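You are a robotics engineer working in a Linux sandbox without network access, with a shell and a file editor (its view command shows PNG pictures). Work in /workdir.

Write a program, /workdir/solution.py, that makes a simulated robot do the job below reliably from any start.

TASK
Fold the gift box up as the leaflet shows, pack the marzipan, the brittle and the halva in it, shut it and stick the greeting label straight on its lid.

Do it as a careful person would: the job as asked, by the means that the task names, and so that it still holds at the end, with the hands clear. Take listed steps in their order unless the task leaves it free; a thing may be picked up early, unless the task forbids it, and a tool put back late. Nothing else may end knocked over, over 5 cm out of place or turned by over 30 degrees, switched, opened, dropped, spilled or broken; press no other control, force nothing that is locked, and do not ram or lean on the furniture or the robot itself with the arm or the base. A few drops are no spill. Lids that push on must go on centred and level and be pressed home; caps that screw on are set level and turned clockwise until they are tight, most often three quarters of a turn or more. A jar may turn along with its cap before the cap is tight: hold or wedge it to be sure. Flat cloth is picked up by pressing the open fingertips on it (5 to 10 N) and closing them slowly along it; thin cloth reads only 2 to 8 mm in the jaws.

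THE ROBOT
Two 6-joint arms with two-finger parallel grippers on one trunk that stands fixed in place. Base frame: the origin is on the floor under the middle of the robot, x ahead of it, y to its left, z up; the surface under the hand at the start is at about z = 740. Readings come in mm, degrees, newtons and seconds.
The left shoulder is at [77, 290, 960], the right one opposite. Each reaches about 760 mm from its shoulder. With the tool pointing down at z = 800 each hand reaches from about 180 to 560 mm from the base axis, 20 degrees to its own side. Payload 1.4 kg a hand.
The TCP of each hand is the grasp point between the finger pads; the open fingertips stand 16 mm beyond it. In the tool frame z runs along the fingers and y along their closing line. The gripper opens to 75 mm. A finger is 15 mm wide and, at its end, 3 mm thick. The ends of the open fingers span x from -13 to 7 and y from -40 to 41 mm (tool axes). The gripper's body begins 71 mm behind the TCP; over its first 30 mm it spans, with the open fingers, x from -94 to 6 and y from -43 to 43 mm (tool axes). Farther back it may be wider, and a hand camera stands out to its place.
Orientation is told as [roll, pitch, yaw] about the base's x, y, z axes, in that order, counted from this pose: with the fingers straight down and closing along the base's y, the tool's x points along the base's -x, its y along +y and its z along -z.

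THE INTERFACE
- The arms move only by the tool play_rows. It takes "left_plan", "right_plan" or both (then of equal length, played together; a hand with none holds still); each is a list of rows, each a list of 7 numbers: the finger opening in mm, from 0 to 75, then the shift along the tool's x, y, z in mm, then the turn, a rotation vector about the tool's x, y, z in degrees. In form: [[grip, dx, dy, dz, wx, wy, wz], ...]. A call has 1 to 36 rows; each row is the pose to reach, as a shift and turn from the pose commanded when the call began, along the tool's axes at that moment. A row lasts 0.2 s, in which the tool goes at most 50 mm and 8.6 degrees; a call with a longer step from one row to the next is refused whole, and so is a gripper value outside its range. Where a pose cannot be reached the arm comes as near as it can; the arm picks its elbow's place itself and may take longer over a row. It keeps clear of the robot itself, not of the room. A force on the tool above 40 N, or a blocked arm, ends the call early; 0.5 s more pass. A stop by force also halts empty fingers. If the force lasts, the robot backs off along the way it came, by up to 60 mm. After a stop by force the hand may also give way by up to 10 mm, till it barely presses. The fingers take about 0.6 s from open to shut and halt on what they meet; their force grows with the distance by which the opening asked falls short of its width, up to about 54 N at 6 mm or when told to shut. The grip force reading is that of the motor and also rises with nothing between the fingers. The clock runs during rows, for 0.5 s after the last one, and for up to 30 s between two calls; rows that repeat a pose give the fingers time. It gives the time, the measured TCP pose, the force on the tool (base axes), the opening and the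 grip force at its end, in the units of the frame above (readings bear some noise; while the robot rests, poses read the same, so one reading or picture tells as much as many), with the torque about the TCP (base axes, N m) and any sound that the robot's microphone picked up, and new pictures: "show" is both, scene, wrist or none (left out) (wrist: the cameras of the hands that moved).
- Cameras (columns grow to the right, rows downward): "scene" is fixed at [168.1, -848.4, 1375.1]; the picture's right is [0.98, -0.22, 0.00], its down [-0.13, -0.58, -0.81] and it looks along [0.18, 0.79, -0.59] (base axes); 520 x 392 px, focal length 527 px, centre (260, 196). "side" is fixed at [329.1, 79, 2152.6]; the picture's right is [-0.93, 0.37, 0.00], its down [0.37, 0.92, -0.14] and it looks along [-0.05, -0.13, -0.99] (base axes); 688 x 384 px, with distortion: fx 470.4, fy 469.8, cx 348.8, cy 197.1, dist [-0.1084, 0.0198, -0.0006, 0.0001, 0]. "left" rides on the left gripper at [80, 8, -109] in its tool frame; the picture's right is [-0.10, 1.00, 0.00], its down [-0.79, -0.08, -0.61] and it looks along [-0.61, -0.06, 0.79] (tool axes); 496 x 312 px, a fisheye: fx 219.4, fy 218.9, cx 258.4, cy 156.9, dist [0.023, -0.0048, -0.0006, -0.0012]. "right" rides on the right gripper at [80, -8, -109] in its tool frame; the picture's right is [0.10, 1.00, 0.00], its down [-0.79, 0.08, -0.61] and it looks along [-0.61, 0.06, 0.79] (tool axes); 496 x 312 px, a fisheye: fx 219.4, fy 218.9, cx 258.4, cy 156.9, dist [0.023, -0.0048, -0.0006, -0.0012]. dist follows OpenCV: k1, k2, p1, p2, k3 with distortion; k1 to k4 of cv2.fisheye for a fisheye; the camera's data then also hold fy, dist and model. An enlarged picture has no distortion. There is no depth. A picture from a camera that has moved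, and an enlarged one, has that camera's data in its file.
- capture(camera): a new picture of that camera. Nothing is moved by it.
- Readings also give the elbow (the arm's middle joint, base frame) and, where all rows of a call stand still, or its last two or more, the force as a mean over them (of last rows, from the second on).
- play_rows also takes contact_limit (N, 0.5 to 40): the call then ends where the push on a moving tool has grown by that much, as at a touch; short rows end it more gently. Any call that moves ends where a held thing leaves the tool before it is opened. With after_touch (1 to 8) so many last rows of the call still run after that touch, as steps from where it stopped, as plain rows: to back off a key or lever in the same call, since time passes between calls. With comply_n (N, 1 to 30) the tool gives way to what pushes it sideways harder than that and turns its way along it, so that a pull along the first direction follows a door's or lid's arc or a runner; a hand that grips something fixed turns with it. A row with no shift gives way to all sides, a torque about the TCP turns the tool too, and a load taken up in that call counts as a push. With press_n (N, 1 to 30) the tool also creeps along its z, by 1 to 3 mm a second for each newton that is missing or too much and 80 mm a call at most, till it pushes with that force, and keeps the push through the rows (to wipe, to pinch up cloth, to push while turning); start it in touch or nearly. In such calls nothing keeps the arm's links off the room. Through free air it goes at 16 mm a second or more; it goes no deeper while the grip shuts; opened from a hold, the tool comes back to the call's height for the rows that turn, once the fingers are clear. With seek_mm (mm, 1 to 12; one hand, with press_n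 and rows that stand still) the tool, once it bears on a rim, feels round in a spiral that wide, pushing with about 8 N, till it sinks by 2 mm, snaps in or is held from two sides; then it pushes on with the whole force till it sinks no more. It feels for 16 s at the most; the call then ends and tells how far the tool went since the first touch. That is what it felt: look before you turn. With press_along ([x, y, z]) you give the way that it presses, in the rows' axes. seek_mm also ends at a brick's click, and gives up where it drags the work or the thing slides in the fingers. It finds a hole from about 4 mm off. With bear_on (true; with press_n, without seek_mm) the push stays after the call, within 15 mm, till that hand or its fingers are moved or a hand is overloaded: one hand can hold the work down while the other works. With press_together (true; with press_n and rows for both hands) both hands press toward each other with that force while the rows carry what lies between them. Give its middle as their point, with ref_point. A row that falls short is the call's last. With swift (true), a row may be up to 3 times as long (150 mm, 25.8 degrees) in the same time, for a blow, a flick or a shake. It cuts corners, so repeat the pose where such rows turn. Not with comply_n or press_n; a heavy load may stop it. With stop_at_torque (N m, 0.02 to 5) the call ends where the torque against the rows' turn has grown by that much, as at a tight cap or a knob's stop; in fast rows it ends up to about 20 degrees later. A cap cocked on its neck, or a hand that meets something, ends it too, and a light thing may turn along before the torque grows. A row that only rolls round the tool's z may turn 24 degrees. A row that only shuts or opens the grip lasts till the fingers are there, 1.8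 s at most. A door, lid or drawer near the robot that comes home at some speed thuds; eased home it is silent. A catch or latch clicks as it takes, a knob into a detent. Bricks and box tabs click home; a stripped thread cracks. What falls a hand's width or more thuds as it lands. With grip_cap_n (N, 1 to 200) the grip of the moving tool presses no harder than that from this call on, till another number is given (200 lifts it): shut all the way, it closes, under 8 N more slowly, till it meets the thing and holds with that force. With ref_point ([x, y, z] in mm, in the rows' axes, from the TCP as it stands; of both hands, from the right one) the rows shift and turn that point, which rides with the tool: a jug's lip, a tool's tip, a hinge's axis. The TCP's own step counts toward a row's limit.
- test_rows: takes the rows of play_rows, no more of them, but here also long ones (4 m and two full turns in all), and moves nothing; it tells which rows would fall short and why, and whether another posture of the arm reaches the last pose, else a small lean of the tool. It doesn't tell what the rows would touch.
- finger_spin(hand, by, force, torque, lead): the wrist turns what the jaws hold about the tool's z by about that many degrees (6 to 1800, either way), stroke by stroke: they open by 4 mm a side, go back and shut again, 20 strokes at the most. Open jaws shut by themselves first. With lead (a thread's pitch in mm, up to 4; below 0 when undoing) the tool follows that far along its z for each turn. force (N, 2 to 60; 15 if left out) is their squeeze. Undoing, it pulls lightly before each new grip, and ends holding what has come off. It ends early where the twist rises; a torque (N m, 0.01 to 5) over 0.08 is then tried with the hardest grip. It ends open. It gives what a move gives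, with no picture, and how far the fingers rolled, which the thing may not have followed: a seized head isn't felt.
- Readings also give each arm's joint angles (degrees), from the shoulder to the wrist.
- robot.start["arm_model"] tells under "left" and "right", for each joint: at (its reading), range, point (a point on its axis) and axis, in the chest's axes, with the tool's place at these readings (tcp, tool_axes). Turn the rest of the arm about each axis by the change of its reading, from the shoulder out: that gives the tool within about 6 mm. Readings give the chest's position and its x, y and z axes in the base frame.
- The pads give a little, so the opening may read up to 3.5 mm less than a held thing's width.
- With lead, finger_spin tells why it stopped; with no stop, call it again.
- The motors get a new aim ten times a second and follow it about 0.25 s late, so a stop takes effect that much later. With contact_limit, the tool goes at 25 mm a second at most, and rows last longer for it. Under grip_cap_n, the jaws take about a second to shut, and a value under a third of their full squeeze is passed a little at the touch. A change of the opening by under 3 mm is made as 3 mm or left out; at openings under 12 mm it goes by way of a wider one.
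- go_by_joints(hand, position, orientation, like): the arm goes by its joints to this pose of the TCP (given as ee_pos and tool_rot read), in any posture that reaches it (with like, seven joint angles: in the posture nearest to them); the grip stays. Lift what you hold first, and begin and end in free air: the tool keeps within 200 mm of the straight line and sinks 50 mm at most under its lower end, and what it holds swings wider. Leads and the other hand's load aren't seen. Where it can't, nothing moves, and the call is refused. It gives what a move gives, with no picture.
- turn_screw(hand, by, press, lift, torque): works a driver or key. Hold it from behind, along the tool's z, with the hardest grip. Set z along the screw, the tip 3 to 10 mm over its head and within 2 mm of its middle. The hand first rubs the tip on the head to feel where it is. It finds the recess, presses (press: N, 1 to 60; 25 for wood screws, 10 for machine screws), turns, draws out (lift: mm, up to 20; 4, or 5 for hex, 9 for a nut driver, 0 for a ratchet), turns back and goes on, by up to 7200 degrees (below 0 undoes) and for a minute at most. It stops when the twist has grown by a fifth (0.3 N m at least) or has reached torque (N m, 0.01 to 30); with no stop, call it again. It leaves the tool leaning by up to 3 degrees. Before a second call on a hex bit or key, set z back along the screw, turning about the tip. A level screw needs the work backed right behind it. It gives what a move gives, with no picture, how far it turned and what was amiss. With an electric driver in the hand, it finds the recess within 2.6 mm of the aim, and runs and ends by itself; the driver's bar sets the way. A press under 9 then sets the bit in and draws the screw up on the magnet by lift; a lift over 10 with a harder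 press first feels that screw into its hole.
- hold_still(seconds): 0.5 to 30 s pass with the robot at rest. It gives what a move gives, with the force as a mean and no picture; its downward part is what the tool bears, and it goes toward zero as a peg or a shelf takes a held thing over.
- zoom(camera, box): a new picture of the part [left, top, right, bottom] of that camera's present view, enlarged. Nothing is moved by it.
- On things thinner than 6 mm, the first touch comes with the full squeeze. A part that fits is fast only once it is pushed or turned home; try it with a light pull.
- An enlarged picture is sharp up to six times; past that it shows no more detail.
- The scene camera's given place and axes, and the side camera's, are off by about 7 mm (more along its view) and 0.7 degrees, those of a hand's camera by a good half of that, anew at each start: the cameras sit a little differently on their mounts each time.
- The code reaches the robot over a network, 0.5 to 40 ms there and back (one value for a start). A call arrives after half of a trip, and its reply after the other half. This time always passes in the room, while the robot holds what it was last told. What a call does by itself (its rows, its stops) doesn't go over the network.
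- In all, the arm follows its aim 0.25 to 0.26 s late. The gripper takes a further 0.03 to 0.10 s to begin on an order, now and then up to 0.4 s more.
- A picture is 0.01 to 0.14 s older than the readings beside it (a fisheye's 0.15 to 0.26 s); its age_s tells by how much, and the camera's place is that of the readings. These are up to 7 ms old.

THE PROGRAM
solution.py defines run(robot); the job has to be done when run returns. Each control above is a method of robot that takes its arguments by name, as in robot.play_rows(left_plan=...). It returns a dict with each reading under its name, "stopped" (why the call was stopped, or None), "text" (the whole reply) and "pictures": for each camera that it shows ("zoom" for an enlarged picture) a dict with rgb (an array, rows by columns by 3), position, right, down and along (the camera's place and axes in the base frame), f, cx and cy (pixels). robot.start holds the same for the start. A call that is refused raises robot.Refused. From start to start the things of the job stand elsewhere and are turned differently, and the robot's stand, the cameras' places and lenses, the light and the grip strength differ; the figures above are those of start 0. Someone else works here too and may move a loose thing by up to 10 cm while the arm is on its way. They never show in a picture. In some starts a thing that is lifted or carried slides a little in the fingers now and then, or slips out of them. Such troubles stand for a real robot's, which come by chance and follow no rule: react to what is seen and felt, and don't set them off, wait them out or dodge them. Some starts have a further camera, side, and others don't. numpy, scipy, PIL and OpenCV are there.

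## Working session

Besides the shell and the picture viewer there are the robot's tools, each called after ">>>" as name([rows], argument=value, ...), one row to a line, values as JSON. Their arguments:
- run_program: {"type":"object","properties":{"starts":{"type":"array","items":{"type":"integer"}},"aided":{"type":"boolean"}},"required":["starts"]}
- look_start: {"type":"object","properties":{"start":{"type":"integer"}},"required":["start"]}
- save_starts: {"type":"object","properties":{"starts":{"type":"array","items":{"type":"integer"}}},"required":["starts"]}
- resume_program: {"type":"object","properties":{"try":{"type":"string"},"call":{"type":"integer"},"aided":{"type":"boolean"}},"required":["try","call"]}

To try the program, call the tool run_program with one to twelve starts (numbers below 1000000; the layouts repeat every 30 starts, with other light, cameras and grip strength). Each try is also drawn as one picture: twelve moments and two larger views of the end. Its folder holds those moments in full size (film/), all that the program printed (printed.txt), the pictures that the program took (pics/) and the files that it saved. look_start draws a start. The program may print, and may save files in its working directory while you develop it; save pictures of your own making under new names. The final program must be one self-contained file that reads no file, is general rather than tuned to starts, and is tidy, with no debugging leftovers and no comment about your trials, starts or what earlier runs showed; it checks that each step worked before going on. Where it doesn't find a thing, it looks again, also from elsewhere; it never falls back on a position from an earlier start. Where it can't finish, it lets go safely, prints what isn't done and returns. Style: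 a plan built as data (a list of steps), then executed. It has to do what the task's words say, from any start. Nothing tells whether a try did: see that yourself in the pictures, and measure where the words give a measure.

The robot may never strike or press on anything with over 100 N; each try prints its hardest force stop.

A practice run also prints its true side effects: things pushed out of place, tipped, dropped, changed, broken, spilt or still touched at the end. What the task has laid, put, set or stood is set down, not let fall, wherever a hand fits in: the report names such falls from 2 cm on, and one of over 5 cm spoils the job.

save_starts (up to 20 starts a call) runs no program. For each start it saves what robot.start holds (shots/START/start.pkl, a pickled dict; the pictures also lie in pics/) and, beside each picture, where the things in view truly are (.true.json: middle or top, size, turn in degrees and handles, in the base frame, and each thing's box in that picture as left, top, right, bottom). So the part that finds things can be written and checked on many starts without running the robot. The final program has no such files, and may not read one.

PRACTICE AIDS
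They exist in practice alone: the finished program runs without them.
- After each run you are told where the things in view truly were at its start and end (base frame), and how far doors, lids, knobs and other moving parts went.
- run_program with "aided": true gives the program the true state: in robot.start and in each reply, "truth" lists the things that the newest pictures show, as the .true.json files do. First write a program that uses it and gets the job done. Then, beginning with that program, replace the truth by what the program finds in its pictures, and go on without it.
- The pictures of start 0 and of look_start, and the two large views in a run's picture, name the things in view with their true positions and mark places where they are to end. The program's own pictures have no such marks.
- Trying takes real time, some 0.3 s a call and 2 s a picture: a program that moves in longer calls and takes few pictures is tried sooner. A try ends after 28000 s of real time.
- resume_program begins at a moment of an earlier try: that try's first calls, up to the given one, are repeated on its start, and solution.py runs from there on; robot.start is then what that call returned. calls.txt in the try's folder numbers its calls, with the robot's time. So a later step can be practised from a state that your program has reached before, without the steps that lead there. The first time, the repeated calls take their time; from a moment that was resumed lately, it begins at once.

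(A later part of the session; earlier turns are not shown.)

```bash
cd /workdir/dev; cat fold.py side.py steps.py
```

```text
def prising(length,start,squeeze,top):
    """The way of a pad that lifts a flap by its edge: the flap's angle, distance from the hinge, height, squeeze, and press on the table."""
    edge=length*sincos(start)[1]-2; way=[(0,edge,0,0,4),(0,edge,0,squeeze,4),(0,edge,0,squeeze,4),(0,edge,0,squeeze,0)]
    for a in np.linspace(start,top,9)[1:]:
        below=max(length*sincos(start)[0],np.interp(a,(30,65),(0,13)))
        way.append((a,length*sincos(a)[1]-2,length*sincos(a)[0]-below,squeeze*np.interp(a,(0,45,65),(1,.7,.25)),0))
    return way
EAR_REACH=472; EAR_SPAN=56.8
class Fold(Placing):
    def pads(s,way,**k):
        """Moves both outer finger pads alike beside the back ears; way: (y, z, squeeze, press). Returns where the pads are in the box frame."""
        pad={h:[1,S[h]*OPEN/2,15] for h in H}
        s.follow({h:[(at([88,S[h]*y,z+s.floor[h]],hand(h,14),pad[h]),OPEN,[0,-S[h]*f,-fz]) for y,z,f,fz in way] for h in H},**k)
        return {h:tf(inv(s.frame[h])@s.arm[h].pose(),pad[h]) for h in H}
    def prise_back_ears(s):
        """Lifts the back ears off the table by squeezing their edges between the hands' pads."""
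        edge=YEAR+EAR_SPAN; s.floor={h:0 for h in H}
        s.aim(OPEN,**{h:[at([88,S[h]*(edge+12),z],hand(h,14),[1,S[h]*OPEN/2,15]) for z in (90,28)] for h in H})
        p=s.pads([(edge+12,12,0,0),(edge+12,-1.5,0,0),(edge+12,-1.5,0,4)],hold=1); s.floor={h:p[h][2]+1.5 for h in H}
        if min(s.ang['earBL'],s.ang['earBR'])>10: return s.pads([(edge+12,20,0,0)],hold=2)
        s.pads([(edge-2,-1.5,0,4),(edge-2,-1.5,9,4)],mm=5,hold=1)
        arc=[(YEAR+EAR_SPAN*sincos(a)[1]-2,EAR_SPAN*sincos(a)[0]-3,9*(1-a/70),0) for a in (6,12,20,30,40)]
        s.pads([(edge-2,-1.5,9,0)]+arc,mm=5,hold=10); s.pads([(arc[-1][0]+4,arc[-1][1]-6,0,0),(edge+12,20,0,0)],mm=12,hold=2)
        s.ang.update(earBL=16,earBR=16); s.look(*H,scan=dict(earBL=(0,40),earBR=(0,40)))
    def ear_grip(s,h,wall,ear=58,slant=38,out=32,along=38,side=0,end='back'):
        """The tool's pose (box frame) with an ear between the pads, the fingers slanted in the ear's plane."""
        u,w=np.array([0,S[h],0.]),np.array([1,0,0.]); sign=1 if end=='back' else -1; si,co=sincos(sign*slant); name='ear'+end[0].upper()+LR[h]
        return frames({end:wall,name:ear})[name]@at([sign*(XW+along),S[h]*(YEAR+out),side],axes(-(co*u+si*w),si*u-co*w),[1,0,15])
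    def flat_place(s):
        """The nearest place for the flat blank where both hands reach its back ears and have room there; None if it lies there."""
        now=np.array([*s.B[:2,3],yaw_of(s.B)]); shifts=np.array([(x,y,a) for x in range(-120,41,10) for y in range(-120,121,10) for a in range(-30,31,5)])
        places=now+shifts; far=places[:,0]+300*sincos(places[:,2])[1]+65*np.abs(sincos(places[:,2])[0]); still=np.flatnonzero(~shifts.any(1))[0]
        cost=np.linalg.norm(shifts*[1,1,3],axis=1)*.3+4*np.maximum(0,np.where(shifts.any(1),16,3)-s.clearance(places,ROOM['flat']))
        cost+=5*np.maximum(0,far-max(far[still],545))+5*np.maximum(0,s.least_x-20-places[:,0])
        for h in H:
            ear=places[:,:2]+np.c_[np.cross([0,0,1],np.c_[sincos(places[:,2])[::-1]+(0*far,)])[:,:2]]*S[h]*140+np.c_[sincos(places[:,2])[::-1]]*90
            cost+=5*np.maximum(0,np.linalg.norm(ear-[60,S[h]*300],axis=1)-EAR_REACH-14*~shifts.any(1))
        best=np.argmin(cost)
        return None if best==still else planar(*places[best],CARD_Z)
    def drag_grip(s,h,place):
        """The easiest way (box frame) for a hand's fingertips to bear on the blank, both where it lies and at this place."""
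        options=[(abs(pitch)+abs(x-10)*.1+abs(yaw-60)*.05,at([x,S[h]*100,HALF_T],Rz(-yaw_of(s.B@interp(np.eye(4),inv(s.B)@place,.5)))@hand(h,12,pitch,yaw)))
                 for x in (-35,10,50) for pitch in (0,-15) for yaw in (0,30,60,90)]
        return min(options,key=lambda o:o[0]+s.strain(h,s.B@o[1],s.B@up(o[1],70),place@o[1]))[1]
    def drag_blank(s):
        """Draws the flat blank, under the fingertips of both hands, to where its back wall can be raised."""
        for _ in range(3):
            s.survey(); place=s.flat_place()
            if place is None: return
            print('   drag to',ints([*place[:2,3],yaw_of(place)]))
            pad={h:s.drag_grip(h,place) for h in H}; way=inv(s.B)@place; s.aim(**{h:[up(pad[h],70),up(pad[h],25)] for h in H})
            def pull(h):
                d=(s.frame[h]@way@pad[h]-s.frame[h]@pad[h])[:3,3]; return d/max(10,np.linalg.norm(d))*4-[0,0,5]
            s.move(mm=8,hold=2,**{h:[(s.frame[h]@pad[h],0),(s.frame[h]@pad[h],0,[0,0,-5])] for h in H})
            s.move(mm=200,deg=90,hold=2,**{h:[(s.frame[h]@interp(np.eye(4),way,t)@pad[h],0,pull(h)) for t in np.linspace(0,1,24)] for h in H})
            s.shift_box(place); s.follow({h:[(pad[h],0),(up(pad[h],50),0)] for h in H})
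    def haul(s,grip,walls,place):
        """Takes both hands through their grips at these wall angles while they slide the box to a place. The box is then taken to lie where they really got."""
        way=inv(s.B)@place; shares=np.linspace(0,1,len(walls))
        s.follow({h:[(interp(np.eye(4),way,t)@up(grip(h,a),-1.5),0) for a,t in zip(walls,shares)] for h in H},hold=2)
        meant,got=(np.array([tf(T,TIP)[:2] for T in poses]) for poses in ([a.goal for a in s.arm.values()],[a.pose() for a in s.arm.values()]))
        turn=np.degrees(np.angle(complex(*(got[0]-got[1]))/complex(*(meant[0]-meant[1]))))
        s.shift_box(planar(*got.mean(0),turn)@planar(*-meant.mean(0),0)@place); s.follow({h:[(up(grip(h,walls[-1]),-1.5),0)] for h in H},hold=2)
    def raise_back(s):
        """Takes the back wall by both ears, stands it up and carries the blank to the working place by it."""
        place=s.best_place('walls',390,415,lambda B:min(s.clamp_strain(h,B) for h in H)); place=s.B if place is None else place; print('   to',ints([*place[:2,3],yaw_of(place)]))
        s.pads([(YEAR+63,4,0,0)]+[(YEAR+EAR_SPAN*sincos(a)[1],EAR_SPAN*sincos(a)[0]-15,0,0) for a in (22,30,40,50,58)],mm=8,hold=1)
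        def first(h,wall,out=32): return s.ear_grip(h,wall,58,0,out,28)
        s.follow({h:[(first(h,0,38),14),(first(h,0),14),(first(h,0),0)] for h in H},hold=2); s.gripping('an ear',*H)
        s.haul(first,(8,16,24,32,40,48),interp(s.B,place,.8))
        for h in H:
            s.follow({h:[(first(h,48),16)]+[(s.ear_grip(h,48),gap) for gap in (16,16,0)]},hold=2); s.gripping('an ear',h)
        s.haul(s.ear_grip,np.linspace(48,86,6),place)
        if apart(s.B,place)@[1,2]>12: s.haul(s.ear_grip,(86,86,86),place@interp(np.eye(4),inv(s.B)@place,.7))
        s.ang.update(back=86,earBL=58,earBR=58)
    def clamp(s,h,wall,out=33,along=40,side=0):
        """The tool's pose (box frame) that holds a back ear flat in the plane of its wall."""
        return s.ear_grip(h,wall,0,62,out,along,side)@planar(0,0,180)
    def clamp_strain(s,h,B): return s.strain(h,B@s.clamp(h,86,62,55,18),B@s.clamp(h,86),B@s.clamp(h,143))
    def crease_back(s):
        """One hand clamps its ear flat, the other pushes the other ear flat; then the first folds the wall far over, so that it stays upright."""
        def aside(h,y=180,z=110): return at([0,S[h]*y,z],hand(h,28,-10,-10))
        def release(h):
            s.holding={OTHER[h]}; s.ang['earB'+LR[h]]=34
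            s.follow({h:[(s.ear_grip(h,86),26),(s.ear_grip(h,86),26),(s.ear_grip(h,86,out=70,along=70),26),(aside(h),OPEN)]},mm=20,deg=7,hold=3)
            s.look(h,scan={'back':(60,100),'earB'+LR[h]:(15,60)},moved=(15,15,5))
        h=min(H,key=lambda h:s.clamp_strain(h,s.B)); o=OTHER[h]; flat=partial(s.clamp,h); print('to',h)
        release(h); wall=s.ang['back']; s.ang['earB'+LR[h]]=2
        s.follow({h:[(flat(wall,75,85,18),OPEN),(flat(wall,62,55,18),OPEN),(flat(wall,33,34,16),OPEN)]},mm=14,deg=7,hold=1)
        s.follow({h:[(flat(wall,33,34,16*t),max(10,OPEN*t)) for t in (.7,.4,.1,0)]+[(flat(wall),10),(flat(wall),0)]},mm=8,hold=3); s.gripping('the ear',h)
        release(o); ear='earB'+LR[o]; way=s.stroke(o,ear,[(s.ang[ear]+22,8,-36,90),(-4,8,-36,90)],(XW+28,S[o]*(YEAR+40)),1)
        s.follow({o:[(up(way[0][0],70),0)]},mm=25,deg=7); s.follow({o:[way[0][:2]]+way}); s.wait(5)
        s.follow({o:[way[0][:2],(up(way[0][0],70),0),(inv(s.B)@s.home_pose(o,(-20,250,160)),0)]},mm=25,deg=7)
        s.follow({h:[(flat(a),0) for a in (95,105,115,125,135,143)]},hold=1); s.wait(8)
        s.follow({h:[(flat(a),0) for a in (130,115,100,87)]+[(flat(87),60),(flat(87,side=12),60),(flat(87,70,80,12),60),(aside(h,z=140),OPEN)]},mm=15,deg=7)
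        s.holding=set(); s.ang.update(back=80,earBL=8,earBR=8); s.survey(back=(0,100),earBL=(0,60),earBR=(0,60),lid=(0,40))
    def pin_pose(s,h): return at((28,S[h]*45,HALF_T),Rz(S[h]*24)@hand(h,41,0,90))
    def pin_base(s,h):
        """Pins the base where the front wall can be folded far over it."""
        T=s.pin_pose(h); s.hold(h,tf(T,TIP),T[:3,:3],15,20)
    def prise(s,h,x,root,length,start=0,top=68):
        """Gets a finger's pad against the edge of a flap and swings the flap up by it. Returns the height of the table as felt."""
        def pad(out,z,f=0,fz=0,lean=14): return at([x,S[h]*out,z],hand(h,lean,10*(x<-63)),[1,S[h]*20,15]),40,[0,-S[h]*f,-fz]
        beside=root+length+12; s.aim(40,**{h:[pad(beside,110)[0],pad(beside,30)[0]]})
        s.follow({h:[pad(beside,12),pad(beside,-1.5),pad(beside,-1.5,0,4)]},hold=1); floor=max(-3,tf(inv(s.frame[h])@s.arm[h].pose(),[1,S[h]*20,15])[2])
        s.expect(floor<8,'the finger does not get down beside the flap')
        s.follow({h:[pad(root+r,floor+z,f,fz,np.interp(a,(8,30,45),(14,28,30))) for a,r,z,f,fz in prising(length,start,7,top)]},mm=6)
    def lift_front(s):
        """Prises a front ear up and raises the front wall by it, while the other hand pins the card."""
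        def grip(h,slant,wall=0,out=33): return s.ear_grip(h,wall,58,slant,out,40,end='front')
        def cost(h,slant): return s.strain(h,s.B@grip(h,slant),s.B@grip(h,slant,45+.7*slant))-slant-3*s.ang['earF'+LR[h]]
        if s.ang['front']>14: return
        h,slant=min(product(H,(10,5,0,-5,-10)),key=lambda choice:cost(*choice)); o=OTHER[h]; ear='earF'+LR[h]; top=47+.7*slant; print('to',h,slant)
        s.hold(o,(-88,S[o]*45,HALF_T),hand(o,26,0,90),15,30); s.prise(h,-90,YEAR,EAR_SPAN,max(0,s.ang[ear]-5),60)
        s.follow({h:[(grip(h,slant,0,out),gap) for out,gap in ((38,24),(33,16),(33,0))]},hold=2); s.gripping('the ear',h)
        s.ang[ear]=58; s.holding.add(h); s.pin_base(o); s.holding={o}
        s.follow({h:[(grip(h,slant,a),0,2*frames({'front':a})['front'][:3,2]*a/top) for a in np.linspace(0,top,8)]},hold=1); s.wait(6); T=grip(h,slant,25)
        s.follow({h:[(grip(h,slant,36),0),(T,0),(T,30),(T,30),(back_off(T,45),30),(up(back_off(T,60),40),30)]},mm=15,deg=7)
        s.ang.update({'front':24,ear:32}); s.survey(front=(0,45),**{ear:(0,50)}); s.expect(s.ang['front']>14,'the front wall did not rise')
    def flatten_front_ears(s):
        """Presses a bent front ear flat again; else it would catch on the table when its wall is folded over."""
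        for h in sorted(H,key=lambda h:h in s.holding):
            ear='earF'+LR[h]
            if s.ang[ear]<17: continue
            if s.holding!={OTHER[h]}: s.let_go(h); s.pin_base(OTHER[h])
            way=s.stroke(h,ear,[(s.ang[ear]+18,4,8,0),(-10,10,8,0)],(-XW-20,S[h]*(YEAR+42)),1); first=way[0][0]
            s.aim(**{h:[up(first,80),up(first,25)]}); s.follow({h:way}); s.wait(6)
            s.follow({h:[(first,0),(up(first,70),0)]},mm=20); s.ang[ear]=10; s.survey(front=(10,70),**{ear:(0,40)})
    def push_front(s,top):
        """Gets a fingertip under the front wall and pushes the wall over to this angle, bearing upward so that the edge cannot jam."""
        def cost(h): return s.strain(h,s.B@at((-130,S[h]*26,5),hand(h,14,-20,90)))+s.strain(OTHER[h],s.B@s.pin_pose(OTHER[h]))+25*(h in s.holding)
        h=min(H,key=cost); o=OTHER[h]; start=s.ang['front']; print('to',h)
        if s.holding!={o}: s.let_go(h); s.home(h); s.pin_base(o)
        keys=np.array([[np.interp(a,FRONT_KEYS[0],row) for row in FRONT_KEYS] for a in (start,*[a for a in FRONT_KEYS[0] if start+8<a<=top])])
        way=s.stroke(h,'front',keys[:,:4],[(-XW-r,S[h]*(44 if top>100 else 27)) for r in keys[:,4]]); way=[(up(T,max(0,5-tf(T,TIP)[2])),0,force*(1+1.5/(np.linalg.norm(force)+.1))) for T,_,force in way]
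        ready=planar(-14,0,0)@way[0][0]; s.aim(**{h:[up(ready,90),up(ready,30)]})
        s.follow({h:[(ready,0)]*2+way+[(*way[-1][:2],way[-1][2]*(1.6 if top>100 else 1))]},mm=8); s.wait(8 if top>100 else 2)
        back=[w[:2] for w in way[::-2] if tf(w[0],TIP)[0]>-85]; leave=[((-106,45,50),20),((-115,55,75),20),((-100,90,120),20)]
        s.follow({h:back+[(at(np.multiply(p,[1,S[h],1]),hand(h,lean,-16,85)),0) for p,lean in leave]},mm=18)
    def raise_front(s):
        """Pushes the front wall upright once, which leaves it high enough for its ears to be flattened."""
        if s.ang['front']>38 or max(s.ang['earFL'],s.ang['earFR'])<17: return
        s.push_front(100); s.ang.update(front=48); s.survey(front=(0,100)); s.expect(s.ang['front']>35,'the front wall slipped off the finger')
    def crease_front(s):
        """Pushes the front wall far over, so that it stays upright."""
        s.push_front(146); s.let_go(*s.holding); s.ang.update(front=80); s.survey(front=(0,100),earFL=(0,45),earFR=(0,45))
    def crease_ear(s,h,wall):
        """Swings an ear far in, stroking it downward so that its wall stays upright. A finger of the other hand keeps the wall from tipping inward."""
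        ear='ear'+wall+LR[h]; sign=1 if wall=='B' else -1; keys=EAR_KEYS[wall]; spots=[(sign*(XW+z),S[h]*(YEAR+r)) for z,r in ((28,31),(30,35),(23,38),(10,41))]
        if h in s.holding: s.let_go(h); s.home(h)
        s.hold(OTHER[h],(sign*5,-S[h]*45,HALF_T),hand(OTHER[h],25,0,90),14,OPEN)
        way=s.stroke(h,ear,[(min(s.ang[ear],8)-15,*keys[0][1:])]+keys[1:],spots); first=way[0][0]
        if wall=='B':
            s.aim(**{h:[at((10,S[h]*190,z),hand(h,45,-15)) for z in (120,75)]}); way=[(at((82,S[h]*172,54),hand(h,45,-4)),0)]+way
        else: s.aim(**{h:[back_off(first,90),back_off(first,45)]})
        s.follow({h:way}); s.wait(6)
        leave=s.stroke(h,ear,[keys[3],keys[2],(62,*keys[2][1:])],[spots[3],spots[3],spots[2]])
        s.follow({h:[w[:2] for w in leave]+[(back_off(leave[-1][0],80),0)]},mm=18)
        s.ang[ear]=80; s.survey(**{ear:(0,100)})
EAR_KEYS=dict(F=[(0,14,-18,90),(45,22,-18,70),(95,40,-10,35),(147,48,-6,20)],B=[(0,45,0,0),(45,48,-6,0),(95,48,-24,0),(149,42,-44,0)])
# The front wall's angle, the pushing hand's lean, pitch and yaw, and its fingertip's distance from the hinge.
FRONT_KEYS=np.transpose([(15,14,-20,90,52),(45,14,-26,90,53),(78,16,-26,90,54),(100,30,-20,76,48),(118,38,-15,50,46),(146,40,-15,22,46)])
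ROOT=(YTOP+YIN)/2
def on_flap(h,outer,fold,r=42,off=0):
    """Distance from the middle and height of a spot on the outside of a side flap's inner wall, r from its crease."""
    p=tf(frames(side_angles('outer'+LR[h],outer,fold))['inner'+LR[h]],[0,S[h]*(YIN+r),-HALF_T-off])
    return abs(p[1]),p[2]
class Sides(Fold):
    def lift_side(s,h):
        """Prises up a side flap's edge, then takes hold of it and raises the flap, while the other hand pins the base."""
        def pad(u,z,f=0,fz=0,lean=14,pitch=0,gap=40): return at([-8,S[h]*u,z],hand(h,lean,pitch),[1,S[h]*gap/2,15]),gap,[0,-S[h]*f,-fz]
        def grip(outer,gap=0,f=0,r=34):
            lean=np.interp(outer,(0,30),(20,0)); out,high=(ROOT-YW)*np.array(sincos(outer)[::-1])+r*np.array(sincos(lean))
            return pad(YW+out+2+gap/8,high,f,0,lean,-25,gap)
        if h in s.holding: s.let_go(h); s.home(h)
        if OTHER[h] not in s.holding: s.hold(OTHER[h],(-7,-S[h]*42,HALF_T),Rz(-S[h]*12)@hand(OTHER[h],26,0,90),14,56)
        _,out,high=np.abs(tf(frames(s.ang)['inner'+LR[h]],[0,S[h]*YEDGE,0]))
        if high>42:
            start=s.ang['outer'+LR[h]]; out=max(out,YW+68*sincos(start)[1])+14
            s.aim(50,**{h:[pad(out,z,0,0,0,-25,50)[0] for z in (170,high+25)]}); s.follow({h:[pad(out,68*sincos(start)[0]+30,0,0,0,-25,50),grip(start,30)]})
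        else:
            start=0; s.aim(40,**{h:[pad(240,110)[0],pad(240,30)[0]]})
            s.follow({h:[pad(240,12),pad(240,-1.5),pad(240,-1.5,0,4)]},hold=1); floor=max(-3,tf(inv(s.frame[h])@s.arm[h].pose(),[1,S[h]*20,15])[2])
            s.expect(floor<8,'the finger does not get down beside the flap')
            way=[pad(ROOT+r,floor+z,f,fz,np.interp(a,(8,30,45),(14,28,32)),np.interp(a,(30,68),(0,-20))) for a,r,z,f,fz in prising(63.7,0,7,68)]
            s.follow({h:way+[pad(ROOT+18,34,1,0,32,-25,36),pad(ROOT+15,32,1,0,26,-25,26)]},mm=6); s.wait(1)
        s.follow({h:[grip(start,14),grip(start)]},hold=2,kw=dict(grip_cap_n=10)); s.gripping('the side flap',h)
        s.follow({h:[grip(a,0,a/40,34-a/18) for a in np.linspace(start,90,7)[1:]]}); s.wait(3); rose=np.linalg.norm(s.bot.err(h))<20
        s.follow({h:[grip(70),grip(52),grip(52,36),grip(52,36),(up(grip(52,36)[0],55),36),pad(205,135,0,0,10,-25,20)]},mm=18,kw=dict(grip_cap_n=200))
        s.expect(rose,'the side flap did not rise'); s.ang.update(side_angles('outer'+LR[h],42,15)); s.bot.heard.clear()
    def hold_side_wall(s,h):
        """Takes the box by a finished side wall and holds it down on the table."""
        if h in s.holding: return
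        T=at([-12,S[h]*95,30],hand(h,0,-27)); s.aim(40,**{h:[up(T,110),up(T,60)]})
        s.follow({h:[(T,40),(T,0)]},hold=2,kw=dict(grip_cap_n=30)); s.gripping('the side wall',h)
        s.follow({h:[(T,0,[0,0,-13])]},hold=1); s.holding.add(h)
    def hold_back_wall(s,h):
        """Takes this side's back ear and sets it down on the base, so that the back wall stands upright."""
        def grip(wall): return frames({'back':wall})['back']@inv(frames({'back':90})['back'])@at([20,S[h]*97,20],hand(h,0,-36))
        s.let_go(h); first=grip(s.ang['back']); s.aim(40,**{h:[back_off(first,110),back_off(first,65)]})
        s.follow({h:[(first,40),(first,0)]},hold=2,kw=dict(grip_cap_n=25)); s.gripping('the ear',h)
        s.follow({h:[(grip(80),0),(grip(90),0),(grip(90),0,[0,0,-7])]},hold=1); s.holding.add(h); s.ang['back']=90
    def jaws(s,h,upper,lower,force=(0,0),x=-4):
        """A waypoint with the two fingertips at these places (distance from the middle, height), pushing inward and down."""
        out,rise=lower[0]-upper[0],upper[1]-lower[1]; gap=np.hypot(out,rise)
        return at([x,S[h]*upper[0],upper[1]],hand(h,np.degrees(np.arctan2(rise,out)),-27),[1,-S[h]*gap/2,15]),gap,[0,-S[h]*force[0],-force[1]]
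    def roll_side(s,h):
        """Stands a side's outer wall up with the lower finger, and folds the inner wall over the ears with the upper."""
        def cradle(outer,fold,height,off=0):
            upper=on_flap(h,outer,fold,42,off); return s.jaws(h,upper,(max(YW+4,upper[0]+40),height))
        way=[s.jaws(h,*k) for k in (((208,130),(222,127)),((208,70),(222,67)),((180,72),(200,62)),((150,78),(184,52)))]
        way+=[cradle(*k) for k in ((56,28,50),(72,28,46),(86,28,43))]
        way+=[s.jaws(h,*k) for k in (((68,80),(101,38),(0,1)),((64,64),(100,30),(0,2)),((59,46),(101,22),(0,2)),((58,30),(101,17),(0,2)),((66,17),(101,14),(0,2)),((76,13),(101,13),(0,3)))]
        T=at([-4,S[h]*95,13],hand(h,0,-27))
        s.follow({h:way},mm=7); s.follow({h:[(T,16,[0,0,-3]),(T,0,[0,0,-3])]},hold=6); s.wait(2); print('   gap',s.arm[h].gap)
        if not 6<s.arm[h].gap<13: raise Trouble('the side wall is not folded over the ears')
        s.ang.update({'outer'+LR[h]:90,'top'+LR[h]:67,'inner'+LR[h]:113,'earF'+LR[h]:90,'earB'+LR[h]:90})
    def lock_side(s,h):
        """Turns the hand so that one finger keeps the inner wall over its slots while the other presses on its top, till the tabs click."""
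        def straddle(turn,gap,z,out=0,down=0):
            lean,pitch,x=(np.interp(turn,(0,15,55,83),k) for k in ((0,0,-2,-3),(-32,-40,-40,-30),(-14,-16,-18,-12)))
            return at([x,S[h]*90.8,z],hand(h,lean,pitch,turn),[6,-S[h]*gap/2,15]),gap,[0,S[h]*out,-down]
        o=OTHER[h]; low=s.arm[h].goal; high=s.frame[h]@at([-9,S[h]*95.3,42],hand(h,0,-32))
        s.move(mm=8,hold=3,**{h:[(low,14),(low,14),(high,14),(high,0)]}); s.move(**{h:(high,0,[0,0,-4])}); s.holding.add(h); s.let_go(o)
        s.hold(o,(-30,S[o]*96,65.5) if o in s.locked else (-10,S[o]*135,HALF_T),hand(o,30,-20),16)
        s.frame[h]=s.frame[h]@planar(0,tf(inv(s.frame[h])@s.arm[h].pose(),TIP)[1]-S[h]*95.3,0); s.holding={o}
        s.follow({h:[straddle(0,11,42),straddle(0,11,42),straddle(0,30,42,2),straddle(15,50,42,3)]+[straddle(a,66,42,3) for a in (35,55,70,83)]+[straddle(83,66,34,3)]},hold=1)
        s.follow({h:[straddle(83,66,33,3,9)]},hold=3)
        for force in (15,19,23,27,30):
            if s.bot.heard.count('click')<2: s.bot.press(h,force); print('   press',force,ints(s.bot.r[h+'_wrist_force']),ints(s.frame[h][:3,:3].T@s.bot.err(h)))
        s.wait(.5); s.expect('click' in s.bot.heard,'the tabs did not click'); T=planar(0,-S[h]*8,0)@straddle(83,66,40)[0]
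        s.locked.add(h); s.ang.update({'top'+LR[h]:85,'inner'+LR[h]:95,'front':88,'back':88})
        s.follow({h:[straddle(83,66,35),(T,66),(up(back_off(T,50),50),66)]},mm=15); s.let_go(o); s.survey()
from collections import Counter, namedtuple
# A stage: what it does, how to tell that it is done, the hinges that it works (with their ranges), and its steps.
Stage=namedtuple('Stage','name done hinges steps')
def folded(hinge,least,*sides):
    """A test that a hinge is bent far enough, or is kept so by one of these locked sides."""
    return lambda job:job.ang[hinge]>least or not job.locked.isdisjoint(sides)
def build_plan():
    plan=[Stage('find the blank',lambda job:job.calibrated,{},[('find_blank',),('calibrate',)]),
          Stage('find the sweets and the label',lambda job:job.label is not None,{},[('find_things',)]),
          Stage('fold the back wall up',folded('back',60,*H),dict(back=(0,100),earBL=(0,60),earBR=(0,60)),[('drag_blank',),('prise_back_ears',),('raise_back',),('crease_back',)]),
          Stage('fold the front wall up',folded('front',60,*H),dict(front=(0,100),earFL=(0,50),earFR=(0,50)),[('lift_front',),('raise_front',),('flatten_front_ears',),('crease_front',)])]
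    for h in ('right','left'):
        for wall,word in (('F','front'),('B','back')):
            ear='ear'+wall+LR[h]; plan.append(Stage(f'fold the {h} {word} ear in',folded(ear,62,h),{ear:(0,100)},[('crease_ear',h,wall)]))
    for h,before,steady in (('right',[],('hold_back_wall','left')),('left',[('hold_side_wall','right')],('hold_side_wall','right'))):
        outer='outer'+LR[h]
        plan.append(Stage(f'lift the {h} side flap',folded(outer,33,h),{outer:(0,90)},[('slide_box',h,372,420),*before,('lift_side',h)]))
        plan.append(Stage(f'roll the {h} side over the ears',lambda job,h=h:h in job.locked,{outer:(0,90)},[steady,('roll_side',h),('lock_side',h)]))
    for name in SWEETS:
        first=[('slide_box','lid',372,385)]*(name==SWEETS[0])
        plan.append(Stage(f'pack the {name}',lambda job,name=name:name in job.packed,{},[*first,('park','right'),('pick',name),('pack',name)]))
    for h in ('right','left'):
        wing='wing'+LR[h]; plan.append(Stage(f'fold the {h} wing of the lid in',folded(wing,62),{wing:(0,110)},[('hold_tuck',OTHER[h]),('crease_wing',h)]))
    return plan+[Stage('fold the tuck flap',folded('tuck',45),dict(tuck=(0,100)),[('pin_box','left'),('fold_tuck','right')]),
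                 Stage('shut the lid',folded('lid',84),dict(lid=(-10,92)),[('shut_lid','right')]),
                 Stage('stick the label on the lid',lambda job:job.labelled,{},[('take_label',),('stick_label',),('smooth_label',)])]
TRIES=3
class Job(Label):
    def withdraw(s):
        """Lets go of the card and draws both hands back the way that their fingers came."""
        s.holding=set(); queue=sorted(H,key=lambda h:-s.arm[h].goal[2,3])
        for h in queue:
            a=s.arm[h]; clear=up(back_off(a.goal,60),10)
            try:
                if h in s.bot.carrying: s.move(**{h:up(a.goal,max(0,850-tf(a.goal,TIP)[2]))})
                elif tf(a.goal,TIP)[2]<900:
                    gap=max(a.grip,min(OPEN,a.gap+20)*(a.gap>1)); s.move(kw=dict(grip_cap_n=200),**{h:[(a.goal,gap)]*3+[back_off(a.goal,15),clear,planar(0,S[h]*25,0,45)@clear]})
            except Trouble:
                if len(queue)<5: queue.append(h)
    def perform(s,name,*args): getattr(s,name)(*args)
    def attempt(s,stage,steps):
        try:
            for step in steps: s.perform(*step)
        except (Trouble,s.robot.Refused) as trouble:
            print(f'{stage.name}: {trouble}'); s.perform('recover',stage.hinges)
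    def recover(s,hinges):
        """Clears the hands and finds out afresh, from one viewpoint after another, how the box lies."""
        for rise in (0,60,-30):
            try:
                s.check_load(); s.withdraw()
                for h in H if s.calibrated else ():
                    s.travel(h,up(s.home_pose(h),rise),None if h in s.bot.carrying else OPEN)
                    if s.arm[h].lost: s.bot.resync(h)
                if s.calibrated: s.look(*H,scan=hinges)
                break
            except (Trouble,s.robot.Refused) as trouble: print(f'looking again: {trouble}')
        s.locked|={h for h in H if s.ang['outer'+LR[h]]>82 and s.ang['top'+LR[h]]+s.ang['inner'+LR[h]]>165}
    def work(s,plan):
        tries=Counter()
        while (stage:=next((stage for stage in plan if not stage.done(s)),None)):
            tries[stage.name]+=1; s.expect(tries[stage.name]<=TRIES,'it has been tried %d times'%TRIES)
            s.attempt(stage,stage.steps)
```

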